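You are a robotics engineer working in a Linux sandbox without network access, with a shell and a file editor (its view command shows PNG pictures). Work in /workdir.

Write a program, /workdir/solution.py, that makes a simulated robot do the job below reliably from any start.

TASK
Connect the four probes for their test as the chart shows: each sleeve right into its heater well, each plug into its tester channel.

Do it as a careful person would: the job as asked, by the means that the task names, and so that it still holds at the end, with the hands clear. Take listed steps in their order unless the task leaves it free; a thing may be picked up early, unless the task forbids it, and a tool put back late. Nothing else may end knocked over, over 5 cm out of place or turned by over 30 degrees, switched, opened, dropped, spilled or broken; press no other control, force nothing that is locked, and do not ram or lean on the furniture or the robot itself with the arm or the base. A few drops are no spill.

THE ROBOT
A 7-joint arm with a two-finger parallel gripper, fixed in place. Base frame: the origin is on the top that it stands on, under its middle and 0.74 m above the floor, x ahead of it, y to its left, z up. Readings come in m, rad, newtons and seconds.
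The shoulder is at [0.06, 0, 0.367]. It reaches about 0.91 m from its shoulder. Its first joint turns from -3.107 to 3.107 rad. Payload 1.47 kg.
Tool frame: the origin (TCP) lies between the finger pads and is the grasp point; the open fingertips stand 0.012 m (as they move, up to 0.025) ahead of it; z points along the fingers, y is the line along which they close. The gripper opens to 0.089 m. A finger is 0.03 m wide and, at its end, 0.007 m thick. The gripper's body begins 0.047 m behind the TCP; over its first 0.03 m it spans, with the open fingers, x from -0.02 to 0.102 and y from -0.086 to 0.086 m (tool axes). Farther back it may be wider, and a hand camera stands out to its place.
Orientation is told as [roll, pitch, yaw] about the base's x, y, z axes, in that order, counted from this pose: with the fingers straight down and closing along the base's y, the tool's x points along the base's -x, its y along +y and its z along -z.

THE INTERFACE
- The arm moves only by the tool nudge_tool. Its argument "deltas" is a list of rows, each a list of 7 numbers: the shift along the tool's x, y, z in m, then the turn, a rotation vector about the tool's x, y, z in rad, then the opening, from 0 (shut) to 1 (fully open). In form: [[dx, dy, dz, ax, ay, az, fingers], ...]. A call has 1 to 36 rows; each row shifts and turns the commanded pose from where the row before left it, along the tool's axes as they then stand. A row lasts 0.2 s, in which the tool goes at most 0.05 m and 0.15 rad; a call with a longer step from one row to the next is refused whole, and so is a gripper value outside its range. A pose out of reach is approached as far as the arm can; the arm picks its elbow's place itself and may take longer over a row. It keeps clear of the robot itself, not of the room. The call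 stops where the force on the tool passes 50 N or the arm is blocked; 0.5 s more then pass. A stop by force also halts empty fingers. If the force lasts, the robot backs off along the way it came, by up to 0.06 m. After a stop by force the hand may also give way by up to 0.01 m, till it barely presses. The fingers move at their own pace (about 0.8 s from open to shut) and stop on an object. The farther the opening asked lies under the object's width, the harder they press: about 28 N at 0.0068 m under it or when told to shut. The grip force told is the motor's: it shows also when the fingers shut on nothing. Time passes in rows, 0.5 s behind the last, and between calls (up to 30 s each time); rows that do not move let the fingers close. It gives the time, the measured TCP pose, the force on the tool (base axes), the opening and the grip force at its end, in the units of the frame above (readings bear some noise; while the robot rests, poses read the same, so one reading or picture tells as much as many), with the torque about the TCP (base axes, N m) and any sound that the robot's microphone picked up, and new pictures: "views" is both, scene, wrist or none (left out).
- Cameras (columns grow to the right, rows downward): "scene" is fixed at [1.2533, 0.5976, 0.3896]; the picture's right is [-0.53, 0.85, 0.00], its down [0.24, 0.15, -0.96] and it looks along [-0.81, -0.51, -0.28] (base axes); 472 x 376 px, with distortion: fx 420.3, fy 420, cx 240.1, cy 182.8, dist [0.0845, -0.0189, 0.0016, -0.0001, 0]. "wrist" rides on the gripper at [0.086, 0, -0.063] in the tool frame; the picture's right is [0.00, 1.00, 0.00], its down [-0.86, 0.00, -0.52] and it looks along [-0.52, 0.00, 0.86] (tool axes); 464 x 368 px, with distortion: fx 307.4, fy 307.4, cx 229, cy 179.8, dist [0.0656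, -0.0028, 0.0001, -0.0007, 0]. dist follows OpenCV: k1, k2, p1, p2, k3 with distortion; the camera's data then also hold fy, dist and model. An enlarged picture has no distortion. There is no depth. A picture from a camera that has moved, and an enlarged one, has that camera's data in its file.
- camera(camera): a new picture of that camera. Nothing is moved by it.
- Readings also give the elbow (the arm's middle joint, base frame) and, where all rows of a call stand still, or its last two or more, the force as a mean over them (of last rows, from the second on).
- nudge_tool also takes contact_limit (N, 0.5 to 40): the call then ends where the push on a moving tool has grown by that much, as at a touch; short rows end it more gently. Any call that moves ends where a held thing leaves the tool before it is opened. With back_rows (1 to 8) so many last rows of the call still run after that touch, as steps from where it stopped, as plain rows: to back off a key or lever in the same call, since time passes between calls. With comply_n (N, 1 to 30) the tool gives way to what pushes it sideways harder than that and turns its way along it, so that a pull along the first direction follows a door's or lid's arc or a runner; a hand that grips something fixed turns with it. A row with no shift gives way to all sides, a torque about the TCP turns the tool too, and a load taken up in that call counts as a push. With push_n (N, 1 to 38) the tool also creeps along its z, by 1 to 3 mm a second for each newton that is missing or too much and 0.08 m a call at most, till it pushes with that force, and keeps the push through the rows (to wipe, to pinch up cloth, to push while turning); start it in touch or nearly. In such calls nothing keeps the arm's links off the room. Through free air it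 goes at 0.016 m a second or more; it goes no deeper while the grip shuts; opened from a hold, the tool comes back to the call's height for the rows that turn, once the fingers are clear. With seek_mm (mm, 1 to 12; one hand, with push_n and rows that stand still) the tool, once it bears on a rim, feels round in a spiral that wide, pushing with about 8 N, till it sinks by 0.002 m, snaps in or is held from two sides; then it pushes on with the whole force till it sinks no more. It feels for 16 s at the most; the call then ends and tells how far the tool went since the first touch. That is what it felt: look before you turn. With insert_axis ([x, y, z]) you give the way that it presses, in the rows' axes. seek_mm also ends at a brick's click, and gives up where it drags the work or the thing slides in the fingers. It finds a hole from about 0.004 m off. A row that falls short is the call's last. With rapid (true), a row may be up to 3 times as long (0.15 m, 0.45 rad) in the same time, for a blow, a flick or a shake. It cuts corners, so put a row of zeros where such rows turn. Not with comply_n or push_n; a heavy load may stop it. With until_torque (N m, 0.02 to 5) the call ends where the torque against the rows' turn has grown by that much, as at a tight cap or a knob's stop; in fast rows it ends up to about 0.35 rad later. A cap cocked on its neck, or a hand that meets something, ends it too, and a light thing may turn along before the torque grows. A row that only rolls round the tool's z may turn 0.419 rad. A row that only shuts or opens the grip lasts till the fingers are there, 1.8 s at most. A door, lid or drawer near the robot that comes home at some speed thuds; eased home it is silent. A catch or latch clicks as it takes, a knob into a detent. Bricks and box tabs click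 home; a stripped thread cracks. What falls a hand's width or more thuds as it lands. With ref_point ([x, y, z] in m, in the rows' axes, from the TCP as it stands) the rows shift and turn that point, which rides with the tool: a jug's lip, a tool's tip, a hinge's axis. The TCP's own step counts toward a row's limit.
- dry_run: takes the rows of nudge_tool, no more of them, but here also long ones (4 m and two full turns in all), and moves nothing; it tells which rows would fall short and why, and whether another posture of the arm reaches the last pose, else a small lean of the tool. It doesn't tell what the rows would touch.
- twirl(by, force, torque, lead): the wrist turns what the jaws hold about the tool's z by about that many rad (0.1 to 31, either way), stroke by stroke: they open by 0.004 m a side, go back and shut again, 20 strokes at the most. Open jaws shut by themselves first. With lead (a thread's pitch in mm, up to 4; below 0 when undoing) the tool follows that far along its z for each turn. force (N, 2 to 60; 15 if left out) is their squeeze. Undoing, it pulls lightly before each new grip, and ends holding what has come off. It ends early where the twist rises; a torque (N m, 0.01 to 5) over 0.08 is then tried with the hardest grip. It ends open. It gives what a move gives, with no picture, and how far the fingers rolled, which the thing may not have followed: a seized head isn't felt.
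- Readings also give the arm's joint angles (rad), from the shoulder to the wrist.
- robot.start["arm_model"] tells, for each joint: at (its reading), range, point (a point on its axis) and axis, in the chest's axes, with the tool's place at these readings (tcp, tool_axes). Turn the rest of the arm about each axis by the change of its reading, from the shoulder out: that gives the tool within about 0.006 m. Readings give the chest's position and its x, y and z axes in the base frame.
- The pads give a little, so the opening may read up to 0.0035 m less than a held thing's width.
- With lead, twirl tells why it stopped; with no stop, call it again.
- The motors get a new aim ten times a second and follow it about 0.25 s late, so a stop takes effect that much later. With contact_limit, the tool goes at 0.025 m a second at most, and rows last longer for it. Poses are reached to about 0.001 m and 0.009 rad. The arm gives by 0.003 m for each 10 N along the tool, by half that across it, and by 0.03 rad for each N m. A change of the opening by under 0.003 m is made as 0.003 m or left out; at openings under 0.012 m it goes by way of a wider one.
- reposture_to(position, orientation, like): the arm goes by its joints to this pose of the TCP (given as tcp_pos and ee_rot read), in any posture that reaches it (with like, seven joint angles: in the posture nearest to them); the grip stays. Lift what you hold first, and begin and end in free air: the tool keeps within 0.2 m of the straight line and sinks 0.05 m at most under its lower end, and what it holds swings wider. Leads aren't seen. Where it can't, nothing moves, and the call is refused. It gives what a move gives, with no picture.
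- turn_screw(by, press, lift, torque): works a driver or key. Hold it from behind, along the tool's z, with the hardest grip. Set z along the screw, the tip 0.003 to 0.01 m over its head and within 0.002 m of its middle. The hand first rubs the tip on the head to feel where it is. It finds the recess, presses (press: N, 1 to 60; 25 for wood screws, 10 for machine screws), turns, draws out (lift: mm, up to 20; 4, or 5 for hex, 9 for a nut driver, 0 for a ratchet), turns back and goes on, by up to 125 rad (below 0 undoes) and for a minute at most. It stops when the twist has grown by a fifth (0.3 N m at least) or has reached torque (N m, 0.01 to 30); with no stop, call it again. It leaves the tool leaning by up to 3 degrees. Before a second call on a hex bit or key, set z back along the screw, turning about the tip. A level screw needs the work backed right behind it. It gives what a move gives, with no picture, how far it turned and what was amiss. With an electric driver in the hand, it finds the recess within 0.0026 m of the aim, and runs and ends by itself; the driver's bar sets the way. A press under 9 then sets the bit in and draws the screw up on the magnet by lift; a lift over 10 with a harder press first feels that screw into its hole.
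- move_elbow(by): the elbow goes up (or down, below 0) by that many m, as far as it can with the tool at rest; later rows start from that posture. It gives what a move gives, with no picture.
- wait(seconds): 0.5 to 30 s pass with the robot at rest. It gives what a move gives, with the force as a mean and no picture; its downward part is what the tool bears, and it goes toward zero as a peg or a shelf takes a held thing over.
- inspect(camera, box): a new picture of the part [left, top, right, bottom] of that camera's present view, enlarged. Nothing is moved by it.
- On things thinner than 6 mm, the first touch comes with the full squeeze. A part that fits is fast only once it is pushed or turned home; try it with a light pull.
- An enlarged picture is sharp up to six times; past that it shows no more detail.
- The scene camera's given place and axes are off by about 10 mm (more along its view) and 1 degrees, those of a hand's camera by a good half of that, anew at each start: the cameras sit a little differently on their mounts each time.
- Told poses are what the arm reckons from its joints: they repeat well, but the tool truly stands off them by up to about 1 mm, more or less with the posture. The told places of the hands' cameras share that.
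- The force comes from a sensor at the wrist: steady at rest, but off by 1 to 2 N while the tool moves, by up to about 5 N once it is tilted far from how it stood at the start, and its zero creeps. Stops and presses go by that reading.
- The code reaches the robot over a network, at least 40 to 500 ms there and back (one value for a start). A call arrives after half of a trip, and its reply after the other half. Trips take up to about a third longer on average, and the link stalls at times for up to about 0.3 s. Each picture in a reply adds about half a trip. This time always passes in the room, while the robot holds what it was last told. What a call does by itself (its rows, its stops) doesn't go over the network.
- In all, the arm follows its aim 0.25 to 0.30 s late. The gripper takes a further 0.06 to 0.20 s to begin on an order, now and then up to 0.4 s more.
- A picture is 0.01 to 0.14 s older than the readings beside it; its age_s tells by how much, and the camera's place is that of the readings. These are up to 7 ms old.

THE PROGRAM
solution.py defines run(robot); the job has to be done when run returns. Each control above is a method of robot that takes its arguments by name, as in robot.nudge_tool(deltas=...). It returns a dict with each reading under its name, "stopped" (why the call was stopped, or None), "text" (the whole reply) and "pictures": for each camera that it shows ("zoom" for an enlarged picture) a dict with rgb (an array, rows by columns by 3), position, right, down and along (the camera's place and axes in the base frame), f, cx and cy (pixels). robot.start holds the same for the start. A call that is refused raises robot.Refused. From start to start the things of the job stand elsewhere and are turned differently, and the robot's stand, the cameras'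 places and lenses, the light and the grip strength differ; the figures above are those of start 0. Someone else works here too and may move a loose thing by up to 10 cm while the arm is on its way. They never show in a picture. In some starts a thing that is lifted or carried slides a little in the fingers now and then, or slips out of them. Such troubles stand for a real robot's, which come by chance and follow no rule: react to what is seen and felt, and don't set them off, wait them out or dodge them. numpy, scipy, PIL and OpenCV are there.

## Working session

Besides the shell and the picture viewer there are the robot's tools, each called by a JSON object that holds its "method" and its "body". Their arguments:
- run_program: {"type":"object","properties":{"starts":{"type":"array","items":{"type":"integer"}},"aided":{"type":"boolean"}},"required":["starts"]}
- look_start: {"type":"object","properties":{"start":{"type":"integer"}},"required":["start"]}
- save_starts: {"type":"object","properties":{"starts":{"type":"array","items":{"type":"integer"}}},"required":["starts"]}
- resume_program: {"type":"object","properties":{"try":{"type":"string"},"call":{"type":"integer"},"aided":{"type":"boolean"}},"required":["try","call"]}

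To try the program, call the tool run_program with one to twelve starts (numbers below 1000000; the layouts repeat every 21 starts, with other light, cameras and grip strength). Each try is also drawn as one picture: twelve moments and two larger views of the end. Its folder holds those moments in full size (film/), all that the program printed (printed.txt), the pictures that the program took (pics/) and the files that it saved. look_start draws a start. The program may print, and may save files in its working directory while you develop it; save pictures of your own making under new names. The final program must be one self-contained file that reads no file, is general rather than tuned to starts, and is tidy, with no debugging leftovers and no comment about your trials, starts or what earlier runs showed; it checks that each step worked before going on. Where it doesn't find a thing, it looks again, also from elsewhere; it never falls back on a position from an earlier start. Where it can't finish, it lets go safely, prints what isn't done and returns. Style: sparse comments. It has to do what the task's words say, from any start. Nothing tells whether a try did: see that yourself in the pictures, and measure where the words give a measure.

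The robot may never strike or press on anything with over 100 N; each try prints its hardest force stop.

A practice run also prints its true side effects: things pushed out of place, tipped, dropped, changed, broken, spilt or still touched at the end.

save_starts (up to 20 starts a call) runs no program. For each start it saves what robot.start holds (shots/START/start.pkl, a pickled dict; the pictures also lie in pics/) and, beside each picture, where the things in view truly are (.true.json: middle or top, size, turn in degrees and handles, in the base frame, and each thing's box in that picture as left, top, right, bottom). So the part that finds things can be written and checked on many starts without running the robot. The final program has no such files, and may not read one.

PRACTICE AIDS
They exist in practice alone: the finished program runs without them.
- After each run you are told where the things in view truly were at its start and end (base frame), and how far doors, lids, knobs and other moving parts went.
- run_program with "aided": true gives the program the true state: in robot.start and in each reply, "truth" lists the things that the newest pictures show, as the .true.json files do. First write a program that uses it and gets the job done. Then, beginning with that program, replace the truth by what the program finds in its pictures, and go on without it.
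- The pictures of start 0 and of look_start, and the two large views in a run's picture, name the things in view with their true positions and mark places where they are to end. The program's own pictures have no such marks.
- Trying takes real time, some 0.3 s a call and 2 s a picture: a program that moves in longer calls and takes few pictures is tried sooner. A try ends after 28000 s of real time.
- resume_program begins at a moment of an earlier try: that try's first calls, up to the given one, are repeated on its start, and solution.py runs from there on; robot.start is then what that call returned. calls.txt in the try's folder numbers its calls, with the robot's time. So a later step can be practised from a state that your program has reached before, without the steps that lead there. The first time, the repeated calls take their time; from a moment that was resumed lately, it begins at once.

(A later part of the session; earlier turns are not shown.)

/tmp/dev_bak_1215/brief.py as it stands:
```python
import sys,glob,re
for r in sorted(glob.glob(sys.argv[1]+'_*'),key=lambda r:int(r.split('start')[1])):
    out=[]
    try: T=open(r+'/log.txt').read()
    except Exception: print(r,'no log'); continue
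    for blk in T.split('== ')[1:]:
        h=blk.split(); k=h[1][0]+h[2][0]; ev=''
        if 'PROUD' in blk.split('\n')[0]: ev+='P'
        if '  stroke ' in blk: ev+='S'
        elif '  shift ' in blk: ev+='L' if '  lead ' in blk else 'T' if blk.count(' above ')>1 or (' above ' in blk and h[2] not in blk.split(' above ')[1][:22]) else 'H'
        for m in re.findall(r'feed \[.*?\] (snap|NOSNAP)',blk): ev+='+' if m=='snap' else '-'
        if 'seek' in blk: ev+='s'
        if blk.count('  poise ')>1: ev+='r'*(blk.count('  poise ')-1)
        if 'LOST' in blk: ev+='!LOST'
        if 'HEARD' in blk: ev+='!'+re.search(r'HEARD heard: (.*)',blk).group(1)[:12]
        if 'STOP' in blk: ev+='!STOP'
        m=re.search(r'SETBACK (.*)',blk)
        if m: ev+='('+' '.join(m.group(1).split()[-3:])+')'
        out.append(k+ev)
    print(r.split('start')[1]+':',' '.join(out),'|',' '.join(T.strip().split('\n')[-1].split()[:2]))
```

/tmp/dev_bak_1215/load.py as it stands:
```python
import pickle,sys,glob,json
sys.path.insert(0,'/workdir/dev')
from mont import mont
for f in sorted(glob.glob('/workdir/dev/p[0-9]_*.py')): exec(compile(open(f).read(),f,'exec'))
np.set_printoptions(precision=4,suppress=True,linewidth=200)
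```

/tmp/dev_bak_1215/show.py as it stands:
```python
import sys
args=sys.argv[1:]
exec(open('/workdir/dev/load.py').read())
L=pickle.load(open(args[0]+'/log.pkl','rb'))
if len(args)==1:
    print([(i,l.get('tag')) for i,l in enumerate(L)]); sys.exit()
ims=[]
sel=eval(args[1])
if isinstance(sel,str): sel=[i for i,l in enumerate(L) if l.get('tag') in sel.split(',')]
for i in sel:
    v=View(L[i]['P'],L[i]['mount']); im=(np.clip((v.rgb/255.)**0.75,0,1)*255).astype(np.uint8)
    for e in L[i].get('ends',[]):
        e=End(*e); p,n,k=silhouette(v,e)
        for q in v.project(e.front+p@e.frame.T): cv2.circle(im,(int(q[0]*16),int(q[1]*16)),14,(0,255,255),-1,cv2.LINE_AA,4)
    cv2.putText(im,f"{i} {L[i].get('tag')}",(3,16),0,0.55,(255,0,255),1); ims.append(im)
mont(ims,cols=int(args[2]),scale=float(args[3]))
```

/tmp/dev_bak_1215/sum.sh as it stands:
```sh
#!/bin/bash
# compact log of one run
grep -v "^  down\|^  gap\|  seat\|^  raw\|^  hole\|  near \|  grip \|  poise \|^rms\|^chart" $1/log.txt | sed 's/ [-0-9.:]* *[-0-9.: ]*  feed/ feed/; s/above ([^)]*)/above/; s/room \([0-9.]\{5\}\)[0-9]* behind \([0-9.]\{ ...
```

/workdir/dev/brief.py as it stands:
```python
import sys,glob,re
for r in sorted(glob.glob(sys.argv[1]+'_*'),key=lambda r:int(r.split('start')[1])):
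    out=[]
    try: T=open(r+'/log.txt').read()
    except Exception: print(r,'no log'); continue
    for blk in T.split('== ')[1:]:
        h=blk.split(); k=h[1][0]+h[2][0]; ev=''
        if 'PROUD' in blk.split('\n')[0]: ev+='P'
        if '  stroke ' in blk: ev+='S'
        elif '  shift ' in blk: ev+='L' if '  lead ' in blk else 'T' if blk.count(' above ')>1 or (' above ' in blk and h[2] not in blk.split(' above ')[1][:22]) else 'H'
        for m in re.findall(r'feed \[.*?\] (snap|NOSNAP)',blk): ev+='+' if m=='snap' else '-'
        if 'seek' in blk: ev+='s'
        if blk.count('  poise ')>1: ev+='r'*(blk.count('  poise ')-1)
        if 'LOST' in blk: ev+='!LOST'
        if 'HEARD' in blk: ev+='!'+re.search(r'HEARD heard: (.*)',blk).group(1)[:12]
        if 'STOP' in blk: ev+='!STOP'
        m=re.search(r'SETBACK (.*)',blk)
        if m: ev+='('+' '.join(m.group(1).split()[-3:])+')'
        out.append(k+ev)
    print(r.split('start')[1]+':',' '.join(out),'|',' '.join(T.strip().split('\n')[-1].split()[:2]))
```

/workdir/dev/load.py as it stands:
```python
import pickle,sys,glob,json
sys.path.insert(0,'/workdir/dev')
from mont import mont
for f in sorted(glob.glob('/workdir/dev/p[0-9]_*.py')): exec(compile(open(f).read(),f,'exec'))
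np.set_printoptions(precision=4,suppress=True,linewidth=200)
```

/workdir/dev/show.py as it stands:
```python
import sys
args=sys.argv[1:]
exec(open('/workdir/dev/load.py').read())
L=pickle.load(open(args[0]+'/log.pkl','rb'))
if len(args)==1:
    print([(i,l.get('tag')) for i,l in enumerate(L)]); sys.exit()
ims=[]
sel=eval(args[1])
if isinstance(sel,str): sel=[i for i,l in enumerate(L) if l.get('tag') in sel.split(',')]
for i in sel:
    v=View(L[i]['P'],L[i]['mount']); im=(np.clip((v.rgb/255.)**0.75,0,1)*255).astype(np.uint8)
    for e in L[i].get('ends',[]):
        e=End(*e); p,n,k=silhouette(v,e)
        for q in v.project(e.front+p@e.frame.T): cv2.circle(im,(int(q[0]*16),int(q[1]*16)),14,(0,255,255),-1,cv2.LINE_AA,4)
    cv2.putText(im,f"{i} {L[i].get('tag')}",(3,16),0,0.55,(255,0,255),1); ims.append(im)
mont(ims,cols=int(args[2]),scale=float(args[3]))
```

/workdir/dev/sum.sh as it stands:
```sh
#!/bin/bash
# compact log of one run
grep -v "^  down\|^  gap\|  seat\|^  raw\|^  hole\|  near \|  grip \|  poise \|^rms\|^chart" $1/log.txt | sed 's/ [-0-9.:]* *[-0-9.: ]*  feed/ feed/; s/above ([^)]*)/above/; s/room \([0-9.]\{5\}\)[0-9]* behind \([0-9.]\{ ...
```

{"method": "run_program", "body": {"starts": [222,223,224,225,226,227,228,229,230,231,235,236]}}

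```text
start 222: the program ran to its end; ended at 874 s after 576 calls; force stops 0; side effects: none; picture: runs/032_start222/film.png
truly, at the start (base frame, m): red probe lead middle [0.386, 0.198, 0.003]; red probe sleeve middle [0.612, 0.188, 0.007], turned 9.0 degrees; red jack plug middle [0.17, 0.205, 0.007], turned 145.0 degrees; blue probe lead middle [0.485, 0.429, 0.003]; blue probe sleeve middle [0.711, 0.432, 0.007], turned 1.0 degrees; blue jack plug middle [0.268, 0.427, 0.007], turned -174.0 degrees; green probe lead middle [0.603, 0.22, 0.003]; green probe sleeve middle [0.827, 0.255, 0.007], turned 22.0 degrees; green jack plug middle [0.389, 0.184, 0.007], turned -168.0 degrees; yellow probe lead middle [0.484, 0.353, 0.003]; yellow probe sleeve middle [0.709, 0.379, 0.007], turned 0.0 degrees; yellow jack plug middle [0.269, 0.327, 0.007], turned -168.0 degrees
truly, at the end (base frame, m): red probe lead middle [0.531, 0.246, 0.023]; red probe sleeve middle [0.68, 0.154, 0.045], turned 41.0 degrees; red jack plug middle [0.38, 0.163, 0.045], turned 62.0 degrees; blue probe lead middle [0.553, 0.273, 0.022]; blue probe sleeve middle [0.64, 0.154, 0.045], turned 72.0 degrees; blue jack plug middle [0.46, 0.163, 0.045], turned 95.0 degrees; green probe lead middle [0.472, 0.258, 0.021]; green probe sleeve middle [0.6, 0.154, 0.045], turned 78.0 degrees; green jack plug middle [0.34, 0.163, 0.045], turned 59.0 degrees; yellow probe lead middle [0.489, 0.275, 0.021]; yellow probe sleeve middle [0.56, 0.154, 0.045], turned 113.0 degrees; yellow jack plug middle [0.42, 0.163, 0.045], turned 87.0 degrees; test chart middle [0.463, -0.123, 0.173], turned -179.0 degrees
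truly, parts that move: flat sample box right back ear turns from 90 (shut) to 0 (open) degrees: 0 at the start, 0 to 0 on the way, 0 at the end; flat sample box right side turns from 90 (shut) to 0 (open) degrees: 0 at the start, 0 to 0 on the way, 0 at the end; flat sample box right front ear turns from 90 (shut) to 0 (open) degrees: -0 at the start, -0 to -0 on the way, -0 at the end
All four probes are connected as the chart shows.

start 223: the program ran to its end; ended at 970 s after 578 calls; force stops 0; side effects: none; picture: runs/032_start223/film.png
truly, at the start (base frame, m): red probe lead middle [0.619, 0.1, 0.003]; red probe sleeve middle [0.837, 0.16, 0.007], turned 24.0 degrees; red jack plug middle [0.41, 0.052, 0.007], turned 166.0 degrees; blue probe lead middle [0.598, 0.144, 0.004]; blue probe sleeve middle [0.819, 0.101, 0.006], turned -13.0 degrees; blue jack plug middle [0.383, 0.171, 0.007], turned 162.0 degrees; green probe lead middle [0.511, 0.126, 0.006]; green probe sleeve middle [0.715, 0.219, 0.009], turned 15.0 degrees; green jack plug middle [0.304, 0.061, 0.007], turned 170.0 degrees; yellow probe lead middle [0.469, 0.211, 0.003]; yellow probe sleeve middle [0.693, 0.181, 0.007], turned 143.0 degrees; yellow jack plug middle [0.254, 0.238, 0.007], turned 179.0 degrees
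truly, at the end (base frame, m): red probe lead middle [0.529, 0.097, 0.024]; red probe sleeve middle [0.68, 0.004, 0.045], turned 82.0 degrees; red jack plug middle [0.38, 0.013, 0.045], turned 100.0 degrees; blue probe lead middle [0.561, 0.118, 0.021]; blue probe sleeve middle [0.64, 0.004, 0.045], turned 51.0 degrees; blue jack plug middle [0.46, 0.013, 0.045], turned 175.0 degrees; green probe lead middle [0.479, 0.101, 0.029]; green probe sleeve middle [0.6, 0.004, 0.045], turned 0.0 degrees; green jack plug middle [0.34, 0.013, 0.045], turned 180.0 degrees; yellow probe lead middle [0.488, 0.125, 0.022]; yellow probe sleeve middle [0.56, 0.004, 0.045], turned 77.0 degrees; yellow jack plug middle [0.42, 0.013, 0.045], turned 75.0 degrees; test chart middle [0.533, -0.272, 0.173], turned 179.0 degrees
truly, parts that move: flat sample box right back ear turns from 90 (shut) to 0 (open) degrees: 0 at the start, 0 to 0 on the way, 0 at the end
All four probes are connected as the chart shows.

start 224: the program ran to its end; ended at 753 s after 464 calls; force stops 0; side effects: none; picture: runs/032_start224/film.png
truly, at the start (base frame, m): red probe lead middle [0.471, 0.094, 0.003]; red probe sleeve middle [0.697, 0.11, 0.007], turned 14.0 degrees; red jack plug middle [0.256, 0.068, 0.007], turned 160.0 degrees; blue probe lead middle [0.438, 0.19, 0.003]; blue probe sleeve middle [0.66, 0.235, 0.007], turned 12.0 degrees; blue jack plug middle [0.225, 0.147, 0.007], turned -165.0 degrees; green probe lead middle [0.633, 0.053, 0.003]; green probe sleeve middle [0.858, 0.068, 0.007], turned 7.0 degrees; green jack plug middle [0.416, 0.039, 0.007], turned -179.0 degrees; yellow probe lead middle [0.582, 0.131, 0.003]; yellow probe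 sleeve middle [0.807, 0.105, 0.007], turned -13.0 degrees; yellow jack plug middle [0.366, 0.155, 0.007], turned 179.0 degrees; test chart middle [0.6, -0.305, 0.173], turned -175.0 degrees
truly, at the end (base frame, m): red probe lead middle [0.577, 0.049, 0.029]; red probe sleeve middle [0.73, -0.046, 0.045], turned 171.0 degrees; red jack plug middle [0.43, -0.037, 0.045], turned 70.0 degrees; blue probe lead middle [0.603, 0.074, 0.024]; blue probe sleeve middle [0.69, -0.046, 0.045], turned 127.0 degrees; blue jack plug middle [0.51, -0.037, 0.045], turned 73.0 degrees; green probe lead middle [0.522, 0.058, 0.021]; green probe sleeve middle [0.65, -0.046, 0.045], turned 116.0 degrees; green jack plug middle [0.39, -0.037, 0.045], turned 107.0 degrees; yellow probe lead middle [0.535, 0.063, 0.027]; yellow probe sleeve middle [0.61, -0.046, 0.045], turned 40.0 degrees; yellow jack plug middle [0.47, -0.037, 0.045], turned 50.0 degrees; test chart middle [0.6, -0.305, 0.173], turned -175.0 degrees
All four probes are connected as the chart shows.

start 225: the program ran to its end; ended at 852 s after 539 calls; force stops 0; side effects: none; picture: runs/032_start225/film.png
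truly, at the start (base frame, m): red probe lead middle [0.608, 0.207, 0.003]; red probe sleeve middle [0.831, 0.165, 0.007], turned 2.0 degrees; red jack plug middle [0.395, 0.247, 0.007], turned 113.0 degrees; blue probe lead middle [0.597, 0.338, 0.003]; blue probe sleeve middle [0.823, 0.338, 0.007], turned 0.0 degrees; blue jack plug middle [0.38, 0.339, 0.007], turned -175.0 degrees; green probe lead middle [0.45, 0.212, 0.003]; green probe sleeve middle [0.676, 0.204, 0.006], turned -1.0 degrees; green jack plug middle [0.234, 0.224, 0.007], turned 140.0 degrees; yellow probe lead middle [0.473, 0.32, 0.003]; yellow probe sleeve middle [0.698, 0.33, 0.007], turned -4.0 degrees; yellow jack plug middle [0.256, 0.308, 0.007], turned -171.0 degrees; test chart middle [0.439, -0.148, 0.173], turned 179.0 degrees
truly, at the end (base frame, m): red probe lead middle [0.581, 0.194, 0.021]; red probe sleeve middle [0.73, 0.104, 0.045], turned 64.0 degrees; red jack plug middle [0.43, 0.113, 0.045], turned 65.0 degrees; blue probe lead middle [0.604, 0.224, 0.022]; blue probe sleeve middle [0.69, 0.104, 0.045], turned 69.0 degrees; blue jack plug middle [0.51, 0.113, 0.045], turned 78.0 degrees; green probe lead middle [0.522, 0.208, 0.021]; green probe sleeve middle [0.65, 0.104, 0.045], turned 116.0 degrees; green jack plug middle [0.39, 0.113, 0.045], turned 66.0 degrees; yellow probe lead middle [0.539, 0.225, 0.021]; yellow probe sleeve middle [0.61, 0.104, 0.045], turned 93.0 degrees; yellow jack plug middle [0.47, 0.113, 0.045], turned 89.0 degrees; test chart middle [0.439, -0.148, 0.173], turned 179.0 degrees
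All four probes are connected as the chart shows.

start 226: the program ran to its end; ended at 983 s after 508 calls; force stops 0; side effects: none; picture: runs/032_start226/film.png
truly, at the start (base frame, m): red probe lead middle [0.361, 0.154, 0.003]; red probe sleeve middle [0.576, 0.123, 0.007], turned 4.0 degrees; red jack plug middle [0.153, 0.182, 0.007], turned 147.0 degrees; blue probe lead middle [0.397, 0.248, 0.003]; blue probe sleeve middle [0.623, 0.228, 0.007], turned -5.0 degrees; blue jack plug middle [0.181, 0.268, 0.007], turned -180.0 degrees; green probe lead middle [0.516, 0.187, 0.005]; green probe sleeve middle [0.735, 0.145, 0.007], turned -31.0 degrees; green jack plug middle [0.31, 0.178, 0.009], turned -105.0 degrees; yellow probe lead middle [0.42, 0.161, 0.004]; yellow probe sleeve middle [0.645, 0.175, 0.007], turned -123.0 degrees; yellow jack plug middle [0.205, 0.138, 0.007], turned -119.0 degrees
truly, at the end (base frame, m): red probe lead middle [0.478, 0.143, 0.025]; red probe sleeve middle [0.63, 0.054, 0.045], turned 175.0 degrees; red jack plug middle [0.33, 0.063, 0.045], turned 42.0 degrees; blue probe lead middle [0.503, 0.174, 0.022]; blue probe sleeve middle [0.59, 0.054, 0.045], turned 87.0 degrees; blue jack plug middle [0.41, 0.063, 0.045], turned 65.0 degrees; green probe lead middle [0.42, 0.16, 0.025]; green probe sleeve middle [0.55, 0.054, 0.045], turned 105.0 degrees; green jack plug middle [0.29, 0.063, 0.045], turned 78.0 degrees; yellow probe lead middle [0.426, 0.16, 0.023]; yellow probe sleeve middle [0.51, 0.054, 0.045], turned -95.0 degrees; yellow jack plug middle [0.37, 0.063, 0.045], turned 12.0 degrees; test chart middle [0.367, -0.191, 0.173], turned 173.0 degrees
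truly, parts that move: flat sample box right side turns from 90 (shut) to 0 (open) degrees: 0 at the start, 0 to 0 on the way, 0 at the end; flat sample box right back ear turns from 90 (shut) to 0 (open) degrees: 0 at the start, 0 to 0 on the way, 0 at the end; flat sample box right front ear turns from 90 (shut) to 0 (open) degrees: -0 at the start, -0 to -0 on the way, -0 at the end
All four probes are connected as the chart shows.

start 227: the program ran to its end; ended at 846 s after 480 calls; force stops 0; side effects: none; picture: runs/032_start227/film.png
truly, at the start (base frame, m): red probe lead middle [0.494, 0.076, 0.003]; red probe sleeve middle [0.714, 0.126, 0.007], turned 25.0 degrees; red jack plug middle [0.282, 0.029, 0.007], turned 167.0 degrees; blue probe lead middle [0.524, 0.204, 0.003]; blue probe sleeve middle [0.748, 0.177, 0.007], turned 6.0 degrees; blue jack plug middle [0.308, 0.229, 0.007], turned 179.0 degrees; green probe lead middle [0.67, 0.018, 0.003]; green probe sleeve middle [0.893, -0.014, 0.007], turned -5.0 degrees; green jack plug middle [0.455, 0.049, 0.007], turned 169.0 degrees; yellow probe lead middle [0.638, 0.168, 0.003]; yellow probe sleeve middle [0.864, 0.159, 0.007], turned -9.0 degrees; yellow jack plug middle [0.421, 0.175, 0.007], turned -176.0 degrees
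truly, at the end (base frame, m): red probe lead middle [0.631, 0.048, 0.028]; red probe sleeve middle [0.78, -0.046, 0.045], turned 176.0 degrees; red jack plug middle [0.48, -0.037, 0.045], turned 11.0 degrees; blue probe lead middle [0.653, 0.074, 0.023]; blue probe sleeve middle [0.74, -0.046, 0.045], turned 108.0 degrees; blue jack plug middle [0.56, -0.037, 0.045], turned 91.0 degrees; green probe lead middle [0.571, 0.058, 0.021]; green probe sleeve middle [0.7, -0.046, 0.045], turned 36.0 degrees; green jack plug middle [0.44, -0.037, 0.045], turned 91.0 degrees; yellow probe lead middle [0.589, 0.075, 0.022]; yellow probe sleeve middle [0.66, -0.046, 0.045], turned 147.0 degrees; yellow jack plug middle [0.52, -0.037, 0.045], turned 125.0 degrees; test chart middle [0.583, -0.299, 0.173], turned 173.0 degrees
All four probes are connected as the chart shows.

start 228: the program ran to its end; ended at 683 s after 442 calls; force stops 0; side effects: none; picture: runs/032_start228/film.png
truly, at the start (base frame, m): red probe lead middle [0.56, 0.196, 0.004]; red probe sleeve middle [0.777, 0.134, 0.007], turned 23.0 degrees; red jack plug middle [0.352, 0.257, 0.007], turned 163.0 degrees; blue probe lead middle [0.508, 0.377, 0.003]; blue probe sleeve middle [0.734, 0.383, 0.007], turned 2.0 degrees; blue jack plug middle [0.291, 0.372, 0.007], turned -173.0 degrees; green probe lead middle [0.395, 0.214, 0.003]; green probe sleeve middle [0.619, 0.222, 0.007], turned 4.0 degrees; green jack plug middle [0.179, 0.204, 0.007], turned -172.0 degrees; yellow probe lead middle [0.551, 0.267, 0.003]; yellow probe sleeve middle [0.774, 0.232, 0.007], turned -16.0 degrees; yellow jack plug middle [0.336, 0.3, 0.007], turned 177.0 degrees; test chart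 middle [0.369, -0.151, 0.173], turned -176.0 degrees
truly, at the end (base frame, m): red probe lead middle [0.481, 0.196, 0.025]; red probe sleeve middle [0.63, 0.104, 0.045], turned 118.0 degrees; red jack plug middle [0.33, 0.113, 0.045], turned 118.0 degrees; blue probe lead middle [0.504, 0.224, 0.022]; blue jack plug middle [0.41, 0.113, 0.045], turned 95.0 degrees; green probe lead middle [0.421, 0.208, 0.021]; green probe sleeve middle [0.55, 0.104, 0.045], turned 80.0 degrees; green jack plug middle [0.29, 0.113, 0.045], turned 103.0 degrees; yellow probe lead middle [0.439, 0.225, 0.021]; yellow probe sleeve middle [0.51, 0.104, 0.045], turned 35.0 degrees; yellow jack plug middle [0.37, 0.113, 0.045], turned 84.0 degrees; test chart middle [0.369, -0.151, 0.173], turned -176.0 degrees
truly, parts that move: flat sample box right back ear turns from 90 (shut) to 0 (open) degrees: 0 at the start, 0 to 0 on the way, 0 at the end; flat sample box right side turns from 90 (shut) to 0 (open) degrees: 0 at the start, 0 to 0 on the way, 0 at the end; flat sample box right lid wing turns from 90 (shut) to 0 (open) degrees: 0 at the start, 0 to 0 on the way, 0 at the end; flat sample box right front ear turns from 90 (shut) to 0 (open) degrees: -0 at the start, -0 to -0 on the way, -0 at the end
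All four probes are connected as the chart shows.

start 229: the program ran to its end; ended at 1475 s after 788 calls; force stops 0; side effects: none; picture: runs/032_start229/film.png
truly, at the start (base frame, m): red probe lead middle [0.651, 0.093, 0.003]; red probe sleeve middle [0.874, 0.056, 0.007], turned 1.0 degrees; red jack plug middle [0.436, 0.119, 0.007], turned 144.0 degrees; blue probe lead middle [0.453, 0.232, 0.003]; blue probe sleeve middle [0.674, 0.279, 0.007], turned 12.0 degrees; blue jack plug middle [0.241, 0.188, 0.007], turned -163.0 degrees; green probe lead middle [0.467, 0.151, 0.003]; green probe sleeve middle [0.692, 0.175, 0.007], turned 8.0 degrees; green jack plug middle [0.253, 0.119, 0.007], turned -172.0 degrees; yellow probe lead middle [0.55, 0.083, 0.003]; yellow probe sleeve middle [0.772, 0.041, 0.007], turned -18.0 degrees; yellow jack plug middle [0.336, 0.119, 0.007], turned 171.0 degrees; test chart middle [0.572, -0.254, 0.173], turned -178.0 degrees
truly, at the end (base frame, m): red probe lead middle [0.578, 0.094, 0.023]; red probe sleeve middle [0.73, 0.004, 0.045], turned -110.0 degrees; red jack plug middle [0.43, 0.013, 0.045], turned 15.0 degrees; blue probe lead middle [0.588, 0.122, 0.022]; blue probe sleeve middle [0.69, 0.004, 0.045], turned 137.0 degrees; blue jack plug middle [0.51, 0.013, 0.045], turned 35.0 degrees; green probe lead middle [0.531, 0.103, 0.022]; green probe sleeve middle [0.65, 0.004, 0.045], turned 90.0 degrees; green jack plug middle [0.39, 0.013, 0.045], turned 128.0 degrees; yellow probe lead middle [0.548, 0.107, 0.026]; yellow probe sleeve middle [0.61, 0.004, 0.045], turned 180.0 degrees; yellow jack plug middle [0.47, 0.013, 0.045], turned 0.0 degrees; test chart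 middle [0.572, -0.254, 0.173], turned -178.0 degrees
truly, parts that move: flat sample box right back ear turns from 90 (shut) to 0 (open) degrees: 0 at the start, 0 to 0 on the way, 0 at the end; flat sample box right side turns from 90 (shut) to 0 (open) degrees: 0 at the start, 0 to 0 on the way, 0 at the end
All four probes are connected as the chart shows.

start 230: the program ran to its end; ended at 1024 s after 559 calls; force stops 0; side effects: none; picture: runs/032_start230/film.png
truly, at the start (base frame, m): red probe lead middle [0.416, 0.191, 0.004]; red probe sleeve middle [0.638, 0.161, 0.007], turned -28.0 degrees; red jack plug middle [0.204, 0.228, 0.007], turned -168.0 degrees; blue probe lead middle [0.501, 0.359, 0.003]; blue probe sleeve middle [0.726, 0.345, 0.007], turned -3.0 degrees; blue jack plug middle [0.284, 0.373, 0.007], turned -178.0 degrees; green probe lead middle [0.427, 0.192, 0.003]; green probe sleeve middle [0.65, 0.204, 0.007], turned 7.0 degrees; green jack plug middle [0.213, 0.161, 0.007], turned -170.0 degrees; yellow probe lead middle [0.535, 0.292, 0.003]; yellow probe sleeve middle [0.757, 0.248, 0.007], turned -18.0 degrees; yellow jack plug middle [0.322, 0.332, 0.007], turned 175.0 degrees
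truly, at the end (base frame, m): red probe lead middle [0.542, 0.189, 0.028]; red probe sleeve middle [0.68, 0.105, 0.045], turned 167.0 degrees; red jack plug middle [0.38, 0.113, 0.045], turned 137.0 degrees; blue probe lead middle [0.556, 0.223, 0.022]; blue probe sleeve middle [0.64, 0.104, 0.045], turned 159.0 degrees; blue jack plug middle [0.46, 0.113, 0.045], turned 24.0 degrees; green probe lead middle [0.477, 0.209, 0.026]; green probe sleeve middle [0.6, 0.104, 0.045], turned -1.0 degrees; green jack plug middle [0.34, 0.113, 0.045], turned 180.0 degrees; yellow probe lead middle [0.474, 0.217, 0.021]; yellow probe sleeve middle [0.56, 0.104, 0.045], turned 65.0 degrees; yellow jack plug middle [0.42, 0.113, 0.045], turned 109.0 degrees; test chart middle [0.434, -0.136, 0.173], turned 179.0 degrees
truly, parts that move: flat sample box right side turns from 90 (shut) to 0 (open) degrees: 0 at the start, 0 to 0 on the way, 0 at the end; flat sample box right front ear turns from 90 (shut) to 0 (open) degrees: -0 at the start, -0 to -0 on the way, -0 at the end; flat sample box right back ear turns from 90 (shut) to 0 (open) degrees: 0 at the start, 0 to 0 on the way, 0 at the end
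All four probes are connected as the chart shows.

start 231: the program ran to its end; ended at 857 s after 564 calls; force stops 0; side effects: none; picture: runs/032_start231/film.png
truly, at the start (base frame, m): red probe lead middle [0.436, 0.138, 0.003]; red probe sleeve middle [0.655, 0.08, 0.007], turned 163.0 degrees; red jack plug middle [0.227, 0.193, 0.007], turned 141.0 degrees; blue probe lead middle [0.434, 0.207, 0.003]; blue probe sleeve middle [0.659, 0.183, 0.007], turned -6.0 degrees; blue jack plug middle [0.218, 0.23, 0.007], turned 179.0 degrees; green probe lead middle [0.576, 0.043, 0.003]; green probe sleeve middle [0.8, 0.012, 0.007], turned -2.0 degrees; green jack plug middle [0.361, 0.073, 0.007], turned 163.0 degrees; yellow probe lead middle [0.643, 0.079, 0.003]; yellow probe sleeve middle [0.862, 0.127, 0.007], turned 10.0 degrees; yellow jack plug middle [0.43, 0.039, 0.007], turned -171.0 degrees; box of nitrile gloves middle [-0.2, 0.53, 0.357], turned 90.0 degrees
truly, at the end (base frame, m): red probe lead middle [0.531, 0.099, 0.033]; red probe sleeve middle [0.68, 0.004, 0.045], turned 128.0 degrees; red jack plug middle [0.38, 0.013, 0.045], turned 29.0 degrees; blue probe lead middle [0.553, 0.125, 0.027]; blue probe sleeve middle [0.64, 0.004, 0.045], turned 103.0 degrees; blue jack plug middle [0.46, 0.013, 0.045], turned -162.0 degrees; green probe lead middle [0.48, 0.105, 0.02]; green probe sleeve middle [0.6, 0.004, 0.045], turned 119.0 degrees; green jack plug middle [0.34, 0.013, 0.045], turned 70.0 degrees; yellow probe lead middle [0.508, 0.12, 0.021]; yellow probe sleeve middle [0.56, 0.004, 0.045], turned 161.0 degrees; yellow jack plug middle [0.42, 0.013, 0.045], turned 63.0 degrees; test chart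 middle [0.579, -0.251, 0.173], turned 174.0 degrees
All four probes are connected as the chart shows.

start 235: the program ran to its end; ended at 1112 s after 628 calls; force stops 0; side effects: none; picture: runs/032_start235/film.png
truly, at the start (base frame, m): red probe lead middle [0.542, 0.177, 0.004]; red probe sleeve middle [0.758, 0.215, 0.007], turned -15.0 degrees; red jack plug middle [0.345, 0.096, 0.007], turned -101.0 degrees; blue probe lead middle [0.431, 0.212, 0.003]; blue probe sleeve middle [0.656, 0.233, 0.007], turned 5.0 degrees; blue jack plug middle [0.215, 0.193, 0.007], turned -171.0 degrees; green probe lead middle [0.436, 0.122, 0.004]; green probe sleeve middle [0.661, 0.118, 0.007], turned -45.0 degrees; green jack plug middle [0.22, 0.135, 0.007], turned -129.0 degrees; yellow probe lead middle [0.608, 0.165, 0.003]; yellow probe sleeve middle [0.832, 0.15, 0.007], turned -11.0 degrees; yellow jack plug middle [0.392, 0.181, 0.007], turned 179.0 degrees; test chart middle [0.491, -0.212, 0.173], turned 177.0 degrees
truly, at the end (base frame, m): red probe lead middle [0.579, 0.149, 0.024]; red probe sleeve middle [0.73, 0.054, 0.045], turned 0.0 degrees; red jack plug middle [0.43, 0.063, 0.045], turned 179.0 degrees; blue probe lead middle [0.621, 0.162, 0.024]; blue probe sleeve middle [0.69, 0.054, 0.045], turned 158.0 degrees; blue jack plug middle [0.51, 0.063, 0.045], turned 125.0 degrees; green probe lead middle [0.521, 0.158, 0.021]; green probe sleeve middle [0.65, 0.054, 0.045], turned 158.0 degrees; green jack plug middle [0.39, 0.063, 0.045], turned 110.0 degrees; yellow probe lead middle [0.56, 0.159, 0.024]; yellow probe sleeve middle [0.61, 0.054, 0.045], turned 160.0 degrees; yellow jack plug middle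 [0.47, 0.063, 0.045], turned 62.0 degrees; test chart middle [0.491, -0.212, 0.173], turned 177.0 degrees
All four probes are connected as the chart shows.

start 236: the program ran to its end; ended at 757 s after 543 calls; force stops 0; side effects: none; picture: runs/032_start236/film.png
truly, at the start (base frame, m): red probe lead middle [0.515, 0.057, 0.004]; red probe sleeve middle [0.734, 0.098, 0.007], turned 44.0 degrees; red jack plug middle [0.335, -0.052, 0.007], turned 179.0 degrees; blue probe lead middle [0.454, 0.191, 0.003]; blue probe sleeve middle [0.676, 0.152, 0.006], turned -17.0 degrees; blue jack plug middle [0.238, 0.206, 0.007], turned -124.0 degrees; green probe lead middle [0.436, 0.024, 0.003]; green probe sleeve middle [0.66, 0.037, 0.007], turned 6.0 degrees; green jack plug middle [0.219, 0.015, 0.007], turned 178.0 degrees; yellow probe lead middle [0.56, 0.169, 0.003]; yellow probe sleeve middle [0.783, 0.202, 0.007], turned 1.0 degrees; yellow jack plug middle [0.346, 0.132, 0.007], turned -174.0 degrees; test chart middle [0.628, -0.309, 0.173], turned 180.0 degrees
truly, at the end (base frame, m): red probe lead middle [0.581, 0.048, 0.027]; red probe sleeve middle [0.73, -0.046, 0.045], turned 33.0 degrees; red jack plug middle [0.43, -0.037, 0.045], turned 81.0 degrees; blue probe lead middle [0.6, 0.073, 0.022]; blue probe sleeve middle [0.69, -0.046, 0.045], turned 69.0 degrees; blue jack plug middle [0.51, -0.037, 0.045], turned 101.0 degrees; green probe lead middle [0.521, 0.058, 0.021]; green probe sleeve middle [0.65, -0.046, 0.045], turned 154.0 degrees; green jack plug middle [0.39, -0.037, 0.045], turned 113.0 degrees; yellow probe lead middle [0.54, 0.075, 0.022]; yellow probe sleeve middle [0.61, -0.046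, 0.045], turned 60.0 degrees; yellow jack plug middle [0.47, -0.037, 0.045], turned 116.0 degrees; test chart middle [0.628, -0.309, 0.173], turned 180.0 degrees
All four probes are connected as the chart shows.
```

```bash
cd /workdir; python3 dev/brief.py runs/032; grep -h "uncover" runs/032*/log.txt | wc -l; grep -h "  seat" runs/032*/log.txt | sed 's/.*seat//' | awk '{print $2, $3}' | tr -d '[' | python3 -c "
import sys,numpy as np
d={}
for l in sys.stdin:
    p=l.split()
    try: d.setdefault(p[0],[]).append(float(p[1]))
    except: pass
for k,v in d.items(): print(k,len(v),np.percentile(v,[0,1,5,50,95,99,100]))"
```

```text
222: gpS rsH gpH rsH rs+ rp+ gsT gs+ gp+ ys+ yp+ bsL bs+ bp+ | END 873.7
223: rpH gpH rs+ rpH rp+ bs+ bp+ gsT gsH gsH ys+ yp+ gsL gs+ gp+ | END 969.8
224: gsL gs+ gp+ ys+ ypH yp+ rs+ rp+ bs+ bp+ | END 752.6
225: rsL rs+ rpH rpH rpL rp+ gs+ gp+ ysH ys+ yp+ bsL bs+ bp+ | END 852.1
226: rsH rs+ rpH rpH rp+ gs+ gp+ ys+ ypH yp+ bs+ bp+ | END 983.1
227: gsL gs+ gpH gp+ rs+ rp+ ysL ys+ yp+ bs+ bp+ | END 845.6
228: rs+ rp+ gs+ gp+ ys+ yp+ bsL bs+ bp+ | END 683.2
229: ysH rsL rs+r rpH rp+ ysH(the fingers' way) ysH(the fingers' way) gsL gs+ gp+ bs+ bp+ ysL ysT ysL ysH!pop(lead is caught) ysS ysT ysH ys+ yp+ bpH bp+ | END 1475.3
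230: rsH rs+ rp+ gsT gsH(the fingers' way) gsH(lead is caught) ys+ yp+ bs+ bp+ gsL gsH gs+ gp+ | END 1023.5
231: gsH ypS gs+ gp+ ys+ ypL ypH yp+ rs+ rpH rp+ bs+ bp+ | END 857.0
235: rpH gsH gs+ gpH gp+ rs+ rpS rp(can be gripped) ys(can be gripped) bs+ bp+ rp(can be gripped) ysL ypS ypH rp+ ys+r yp+r | END 1112.0
236: rpS rpS rpL rpH gs+ gp+ rs+ ys+ yp+ bs+ bp+ rp+ | END 757.3
3
sleeve 120 [-0.386   -0.28406 -0.1178   0.404    0.7844   1.181    1.3    ]
plug 97 [-0.245   -0.17396 -0.0704   0.386    0.92     1.1      1.1    ]
```

View /workdir/runs/032_start228/film.png

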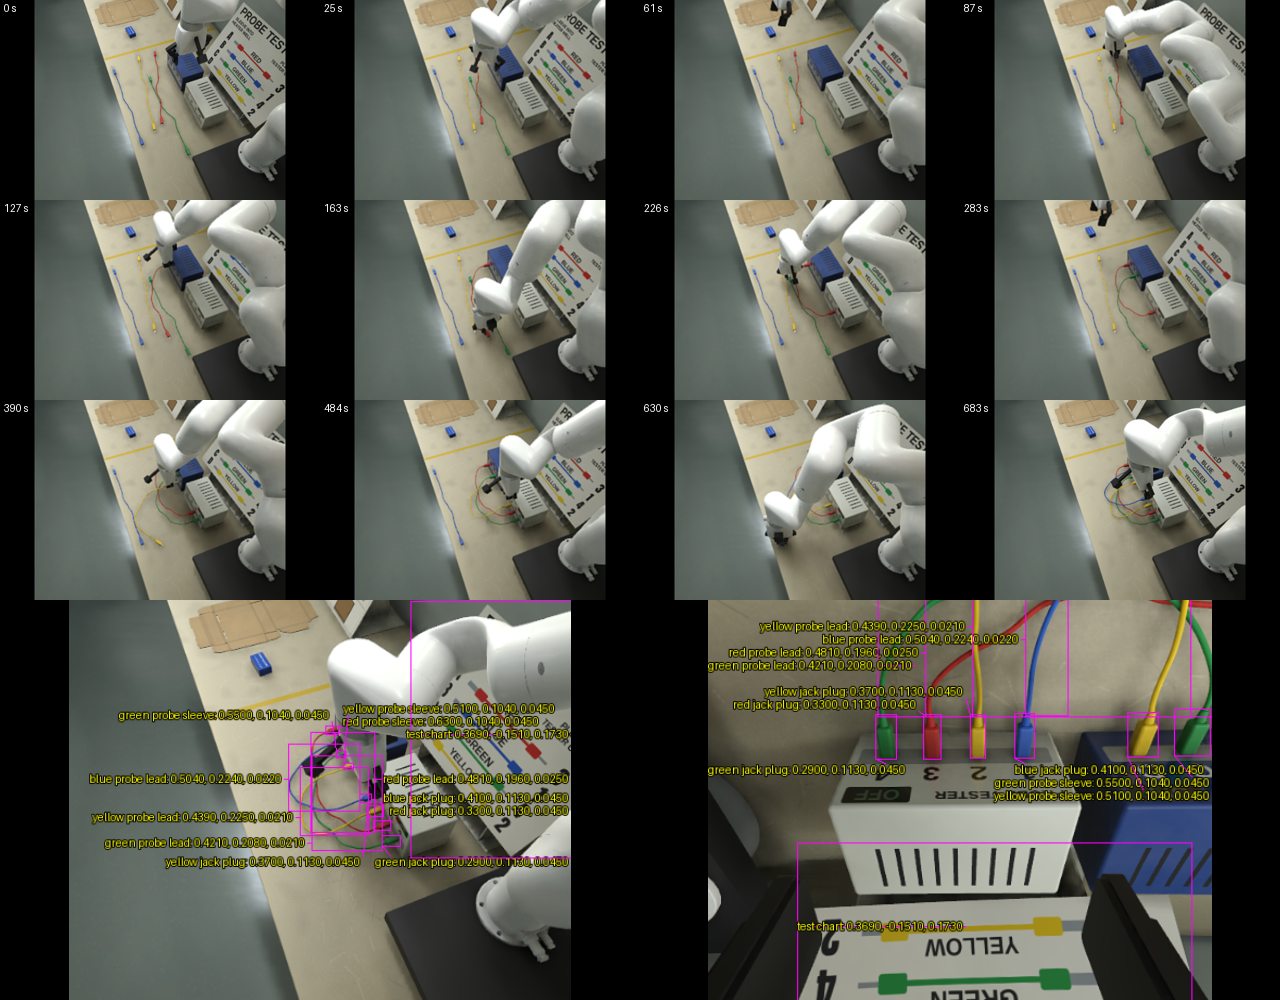

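```bash
cd /workdir; grep -h "seat yellow sleeve" runs/029_start219/log.txt | cut -c1-100; grep "seat blue sleeve" runs/032_start228/log.txt | cut -c1-100; dev/sum.sh runs/032_start229 200 | sed -n '18,200p'
```

```text
 [61]  seat yellow sleeve [-1.2 0.2 0.1] 0.81 1.0
 [75]  seat yellow sleeve [-0.9 0.2 0.4] 0.83 1.0
 [83]  seat yellow sleeve [-1.0 0.3 0.1] 0.83 1.0
 [65]  seat blue sleeve [0.359 0.151 0.162] 0.6 0.84
 [73]  seat blue sleeve [0.337 0.206 0.102] 0.6 0.82
== 276s red plug 0  call 149
 [30]  above plug [423.5 120.8] 177 0.76 (0.0317, 0.027, 0.02, 0.0, 0.0) False
  landing [0.464 0.196 0.   ] [177.4 0.0] room 0.029 behind 0.02
  landing [0.464 0.196 0.   ] [177.4 0.0] room 0.029 behind 0.02
  shift [0.484 0.196 0.03 ] -3.0 0.02 0.0 0.0303
 [31] [32]loose ys(747,116,-21) gs(689,168,4) yp(316,108,-169) gp(244,111,-163) bs(671,274,14) rp(463,192,170) bp(232,181,-169)
== 321s red plug 0  call 168
 [33]  above plug [463.4 198.3] 170 0.76 (0.0281, 0.027, 0.02, 0.0, 0.0) True
 feed [ 0.197 -0.503] snap 
 [38] [39]loose yp(242,93,-175) ys(680,146,11) gs(689,170,9) gp(245,111,-163) bs(671,275,14) bp(232,181,-169)
== 391s yellow sleeve 0  call 209
 [40]  above sleeve [680.4 152.2] 12 0.7 (0.0302, 0.021, 0.031, 0.0, -0.17) False
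  landing [0.704 0.122 0.   ] [-17.9 -30.0] room 0.030 behind 0.031
  landing [0.704 0.122 0.   ] [-17.9 -30.0] room 0.030 behind 0.031
  shift [0.674 0.136 0.03 ] 12.0 0.031 -0.17 0.0302
  SETBACK something is in the fingers' way
 [42] [43]loose yp(243,92,-172) ys(679,146,13) gs(689,170,9) gp(245,111,-163) bs(671,274,14) bp(232,181,-169)
== 426s yellow sleeve 1  call 226
 [44]  above sleeve [680.4 152.3] 12 0.69 (0.0302, 0.021, 0.031, 0.0, -0.17) False
 [45]  landing [0.704 0.122 0.   ] [-17.9 -30.0] room 0.030 behind 0.031
  landing [0.704 0.122 0.   ] [-17.9 -30.0] room 0.030 behind 0.031
  shift [0.674 0.136 0.03 ] 12.0 0.031 -0.17 0.0302
  SETBACK something is in the fingers' way
 [47] [48]loose ys(680,146,11) gs(690,169,4) bs(671,275,14) gp(245,111,-163) yp(243,93,-175) bp(232,181,-168)
== 466s green sleeve 0  call 247
 [49]  above sleeve [690.0 176.4] 6 0.78 None False
 [50]  lead [0.631 0.171 0.007] 11.0 0.06
  landing [0.689 0.197 0.   ] [-3.8 -15.0] room 0.036 behind 0.059
  shift [0.629 0.201 0.024] -169.0 0.059763501560287 0.0 0.0245
 [51] [52]loose ys(679,147,16) gp(258,111,-162) yp(242,93,-175) bs(671,274,14) gs(688,190,-7) bp(232,180,-168)
== 513s green sleeve 0  call 270
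 [53]  above sleeve [689.0 196.8] -5 0.79 (0.0281, 0.027, 0.02, 0.0, 0.0) True
 feed [ 0.086 -0.385] snap 
 [58] [59]loose ys(679,147,15) yp(243,93,-174) bs(671,274,14) gp(295,125,-168) bp(232,181,-168)
== 598s green plug 0  call 320
 [60]  above plug [295.5 130.0] -167 0.78 (0.0281, 0.027, 0.02, 0.0, 0.0) True
 feed [-0.    -0.134] snap 
 [65] [66]loose ys(680,147,16) bs(672,272,9) yp(243,93,-174) bp(232,181,-168)
== 668s blue sleeve 0  call 361
 [67]  above sleeve [671.7 280.6] 14 0.7 (0.0281, 0.027, 0.02, 0.0, 0.0) True
 feed [ 0.22  -0.074] snap 
 [72] [73]loose ys(679,146,13) yp(243,93,-174) bp(350,204,175)
== 755s blue plug 0  call 411
 [74]  above plug [350.0 210.1] 175 0.76 (0.0281, 0.027, 0.02, 0.0, 0.0) True
 feed [ 0.345 -0.562] snap 
 [79] [80]loose ys(680,146,13) yp(243,92,-173)
== 832s yellow sleeve 2  call 454
 [81]  above sleeve [680.3 152.8] 14 0.63 None False
 [82]  lead [0.389 0.107 0.007] -6.0 0.294
  landing [0.434 0.181 0.   ] [-5.8 0.0] room 0.052 behind 0.293
  shift [0.315 0.193 0.024] 174.0 0.29385777262471585 0.0 0.0245
 [83] [84]loose ys(607,138,25) yp(175,170,-178)
== 887s yellow sleeve 2  call 479
 [85]  above sleeve [607.9 145.0] 24 0.61 (0.0303, 0.027, 0.003, 0.0, 0.0) False
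 [86]  above plug [175.8 175.1] -178 0.66 (0.0281, 0.027, 0.02, 0.0, 0.0) True
  landing [0.224 0.166 0.   ] [-177.5 0.0] room 0.137 behind 0.02
  shift [0.246 0.167 0.028] -178.0 0.02 0.0 0.0281
 [87] [88]loose ys(609,143,35) yp(214,179,140)
== 942s yellow sleeve 3  call 507
 [89]  above sleeve [610.7 150.5] 36 0.59 (0.0267, 0.027, 0.003, 0.0, 0.0) False
 [90]  lead [0.347 0.088 0.007] -26.0 0.269
  landing [0.434 0.166 0.   ] [4.4 30.0] room 0.039 behind 0.268
  shift [0.314 0.157 0.024] -26.0 0.26891858554906917 0.0 0.0245
 [91] [92]loose ys(582,136,34) yp(151,163,174)
== 992s yellow sleeve 4  call 532
 [93]  above sleeve [582.8 145.0] 34 0.6 (0.0303, 0.027, 0.031, 0.0, 0.0) False
  landing [0.584 0.212 0.   ] [3.5 -30.0] room 0.029 behind 0.031
  shift [0.553 0.21  0.03 ] -146.0 0.031 0.0 0.0303
  uncover 0.036
  HEARD heard: pop
  short [-9.6 -28.3 -0.5] [0.1 1.2 -0.5] stopped in row 11: the force on the tool changed by as much 
  SETBACK its lead is caught
 [95] [96]loose ys(576,173,46) yp(216,124,136)
== 1046s yellow sleeve 5  call 557
 [97]  above sleeve [575.9 180.7] 45 0.76 (0.0303, 0.027, 0.02, 0.0, 0.0) False
  stroke [-23.4 13.5 -6.5] [ 0.867 -0.499 -0.   ] touch [-0.3 -0.2 2.0]
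  stroked [52.7 -29.8 2.2] [ 0.   0.9 -0.2] None
 [98] [99]loose ys(620,138,22) yp(216,124,138)
== 1081s yellow sleeve 6  call 574
 [100]  above sleeve [622.4 146.0] 24 0.65 (0.0267, 0.027, 0.003, 0.0, 0.0) False
 [101]  above plug [215.7 128.9] 139 0.68 (0.0308, 0.028, 0.02, 0.0, 0.17) False
  landing [0.224 0.151 0.   ] [183.8 45.0] room 0.127 behind 0.02
  landing [0.239 0.151 0.   ] [173.8 45.0] room 0.110 behind 0.02
  shift [0.246 0.157 0.031] 139.0 0.02 0.17 0.0308
 [102] [103]loose ys(624,141,23) yp(214,158,148)
== 1138s yellow sleeve 7  call 601
 [104]  above sleeve [625.0 147.4] 22 0.76 (0.0267, 0.027, 0.003, 0.0, 0.0) False
 [105]  landing [0.614 0.152 0.   ] [-33.1 -45.0] room 0.025 behind 0.003
  landing [0.674 0.242 0.   ] [-8.1 -30.0] room 0.049 behind 0.003
  shift [0.671 0.242 0.027] -158.0 0.003 0.0 0.0267
  uncover 0.002
 [106] [107]loose ys(696,252,23) yp(317,105,159)
== 1189s yellow sleeve 8  call 625
 [108]  above sleeve [696.4 258.3] 24 0.66 (0.0281, 0.037, 0.02, -20.0, 0.0) True
 feed [ 0.579 -0.478] snap 
 [113] [114]loose yp(319,96,159)
== 1276s yellow plug 0  call 674
 [115]  above plug [318.5 102.5] 159 0.74 (0.0281, 0.027, 0.02, 0.0, 0.0) True
 feed [0.0 -1.0] snap 
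 [123] [124]loose bp(529,81,-105)
== 1363s blue plug 0  call 724
 [125]  above plug [529.2 87.4] -103 0.77 (0.0281, 0.02, 0.003, 0.0, 0.0) False
  landing [0.464 0.151 0.   ] [-162.8 -60.0] room 0.031 behind 0.003
  shift [0.469 0.153 0.028] -103.0 0.003 0.0 0.0281
 [126] [127]loose bp(465,143,-142)
== 1406s blue plug 0  call 745
 [128]  above plug [466.0 149.0] -142 0.75 (0.0281, 0.027, 0.02, 0.0, 0.0) True
 feed [ 0.395 -0.584] snap 
END 1475.3 135 real 2008 cpu 61 {('yellow', 'sleeve'): 8}
```

```bash
cd /workdir; python3 dev/show.py runs/032_start229 "[39,40,81,85,93,96,97,104,124]" 3 1.0
```

```text
(no output)
```

View /tmp/m.png

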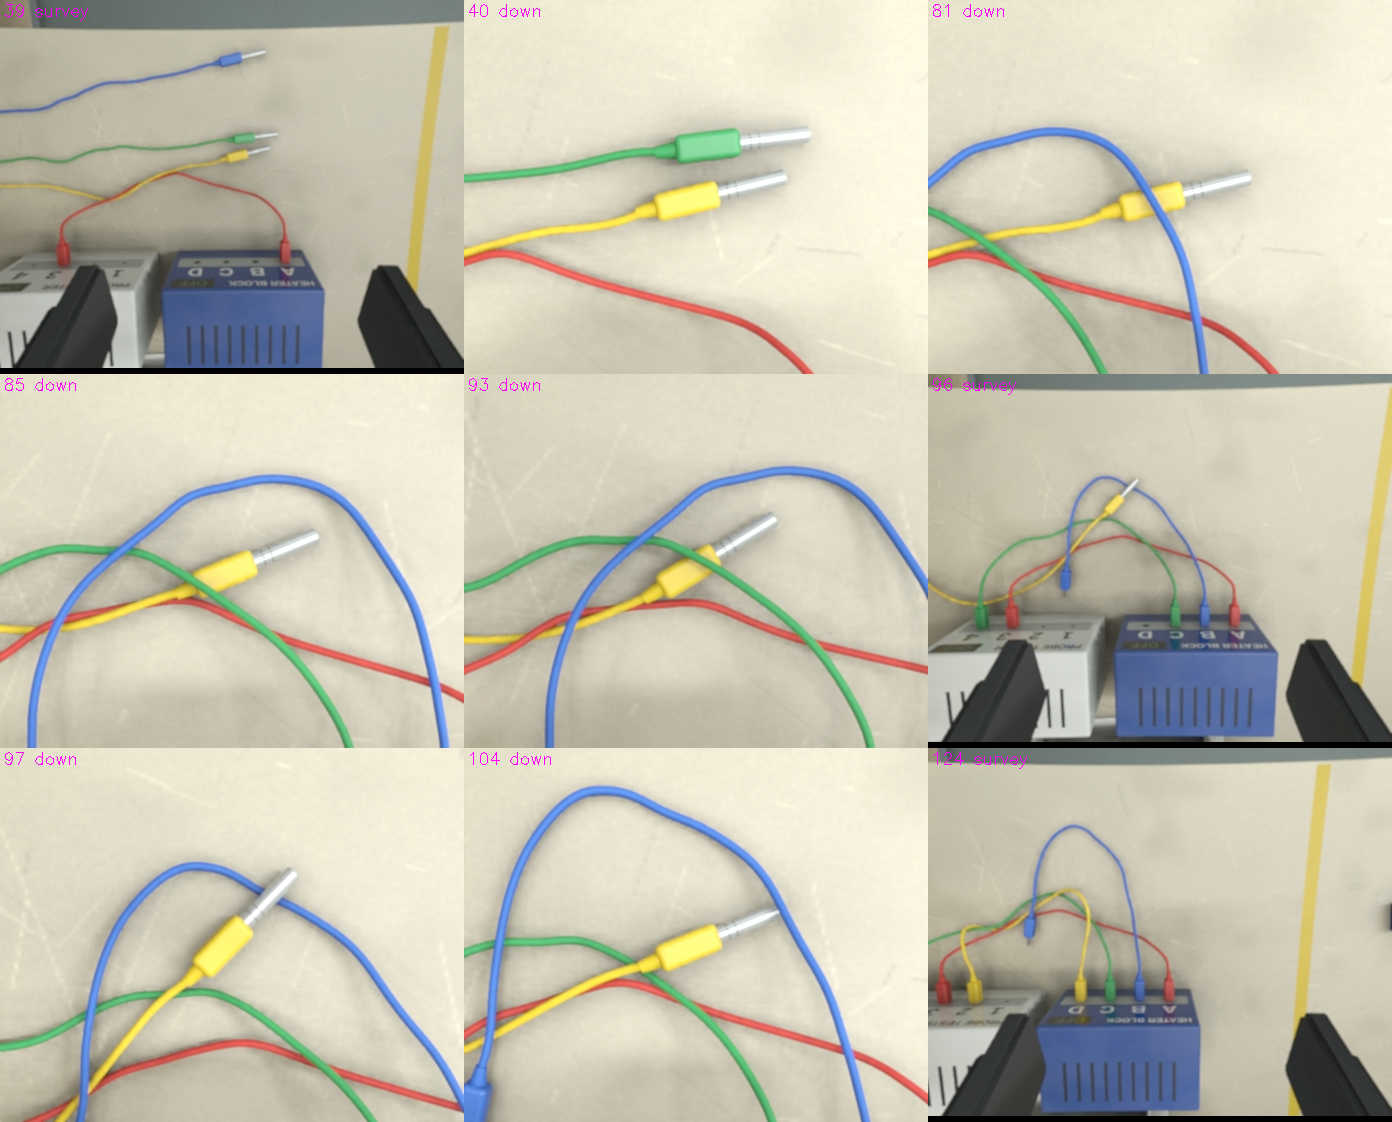

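```bash
cd /workdir; grep -B6 "fingers' way" runs/032_start229/log.txt runs/032_start230/log.txt | cut -c18-250; grep -h "  down" runs/032*/log.txt | grep -v None | cut -c1-150
```

```text
/log.txt-== 391s yellow sleeve 0  call 209
/log.txt- [40]  above ('yellow', 'sleeve') sleeve [680.4 152.2] 12 0.7 (0.0302, 0.021, 0.031, 0.0, -0.17) False
/log.txt-  landing [0.704 0.122 0.   ] [-17.9 -30.0] room 0.03070810430031012 behind 0.031
/log.txt-  landing [0.704 0.122 0.   ] [-17.9 -30.0] room 0.03070810430031012 behind 0.031
/log.txt-  shift [0.674 0.136 0.03 ] 12.0 0.031 -0.17 0.0302
/log.txt-  down [0.5 0.7 8.7] stopped in row 11: the force o [-0.4  0.2  0.5]
/log.txt:  SETBACK something is in the fingers' way

/log.txt-== 426s yellow sleeve 1  call 226
/log.txt- [44]  above ('yellow', 'sleeve') sleeve [680.4 152.3] 12 0.69 (0.0302, 0.021, 0.031, 0.0, -0.17) False
/log.txt- [45]  landing [0.704 0.122 0.   ] [-17.9 -30.0] room 0.03064604180657805 behind 0.031
/log.txt-  landing [0.704 0.122 0.   ] [-17.9 -30.0] room 0.030646041806578077 behind 0.031
/log.txt-  shift [0.674 0.136 0.03 ] 12.0 0.031 -0.17 0.0302
/log.txt-  down [0.5 -0.4 8.2] stopped in row 12: the force o [-0.1  0.5  0.1]
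/log.txt:  SETBACK something is in the fingers' way

/log.txt-== 353s green sleeve 0  call 201
/log.txt- [41]  above ('green', 'sleeve') sleeve [677.5 197.8] 2 0.4 (0.0317, 0.027, 0.031, 0.0, 0.0) False
/log.txt-  landing [0.7  0.22 0.  ] [-13.1 -15.0] room 0.031121779859356647 behind 0.031
/log.txt-  landing [0.7  0.22 0.  ] [-13.1 -15.0] room 0.031121779859356647 behind 0.031
/log.txt-  shift [0.669 0.227 0.03 ] -178.0 0.031 0.0 0.0303
/log.txt-  down [0.4 -1.4 9.0] stopped in row 12: the force o [0.7 -1.5 1.5]
/log.txt:  SETBACK something is in the fingers' way
  down [0.5 0.7 8.7] stopped in row 11: the force o [-0.4  0.2  0.5]
  down [0.5 -0.4 8.2] stopped in row 12: the force o [-0.1  0.5  0.1]
  down [0.2 0.7 1.1] stopped in row 13: the force o [-0.1  0.6  0. ]
  down [0.4 -1.4 9.0] stopped in row 12: the force o [0.7 -1.5 1.5]
  down [-0.284  0.307  0.5  ] stopped in row 13: the force o [0.4 0.  0.3]
```

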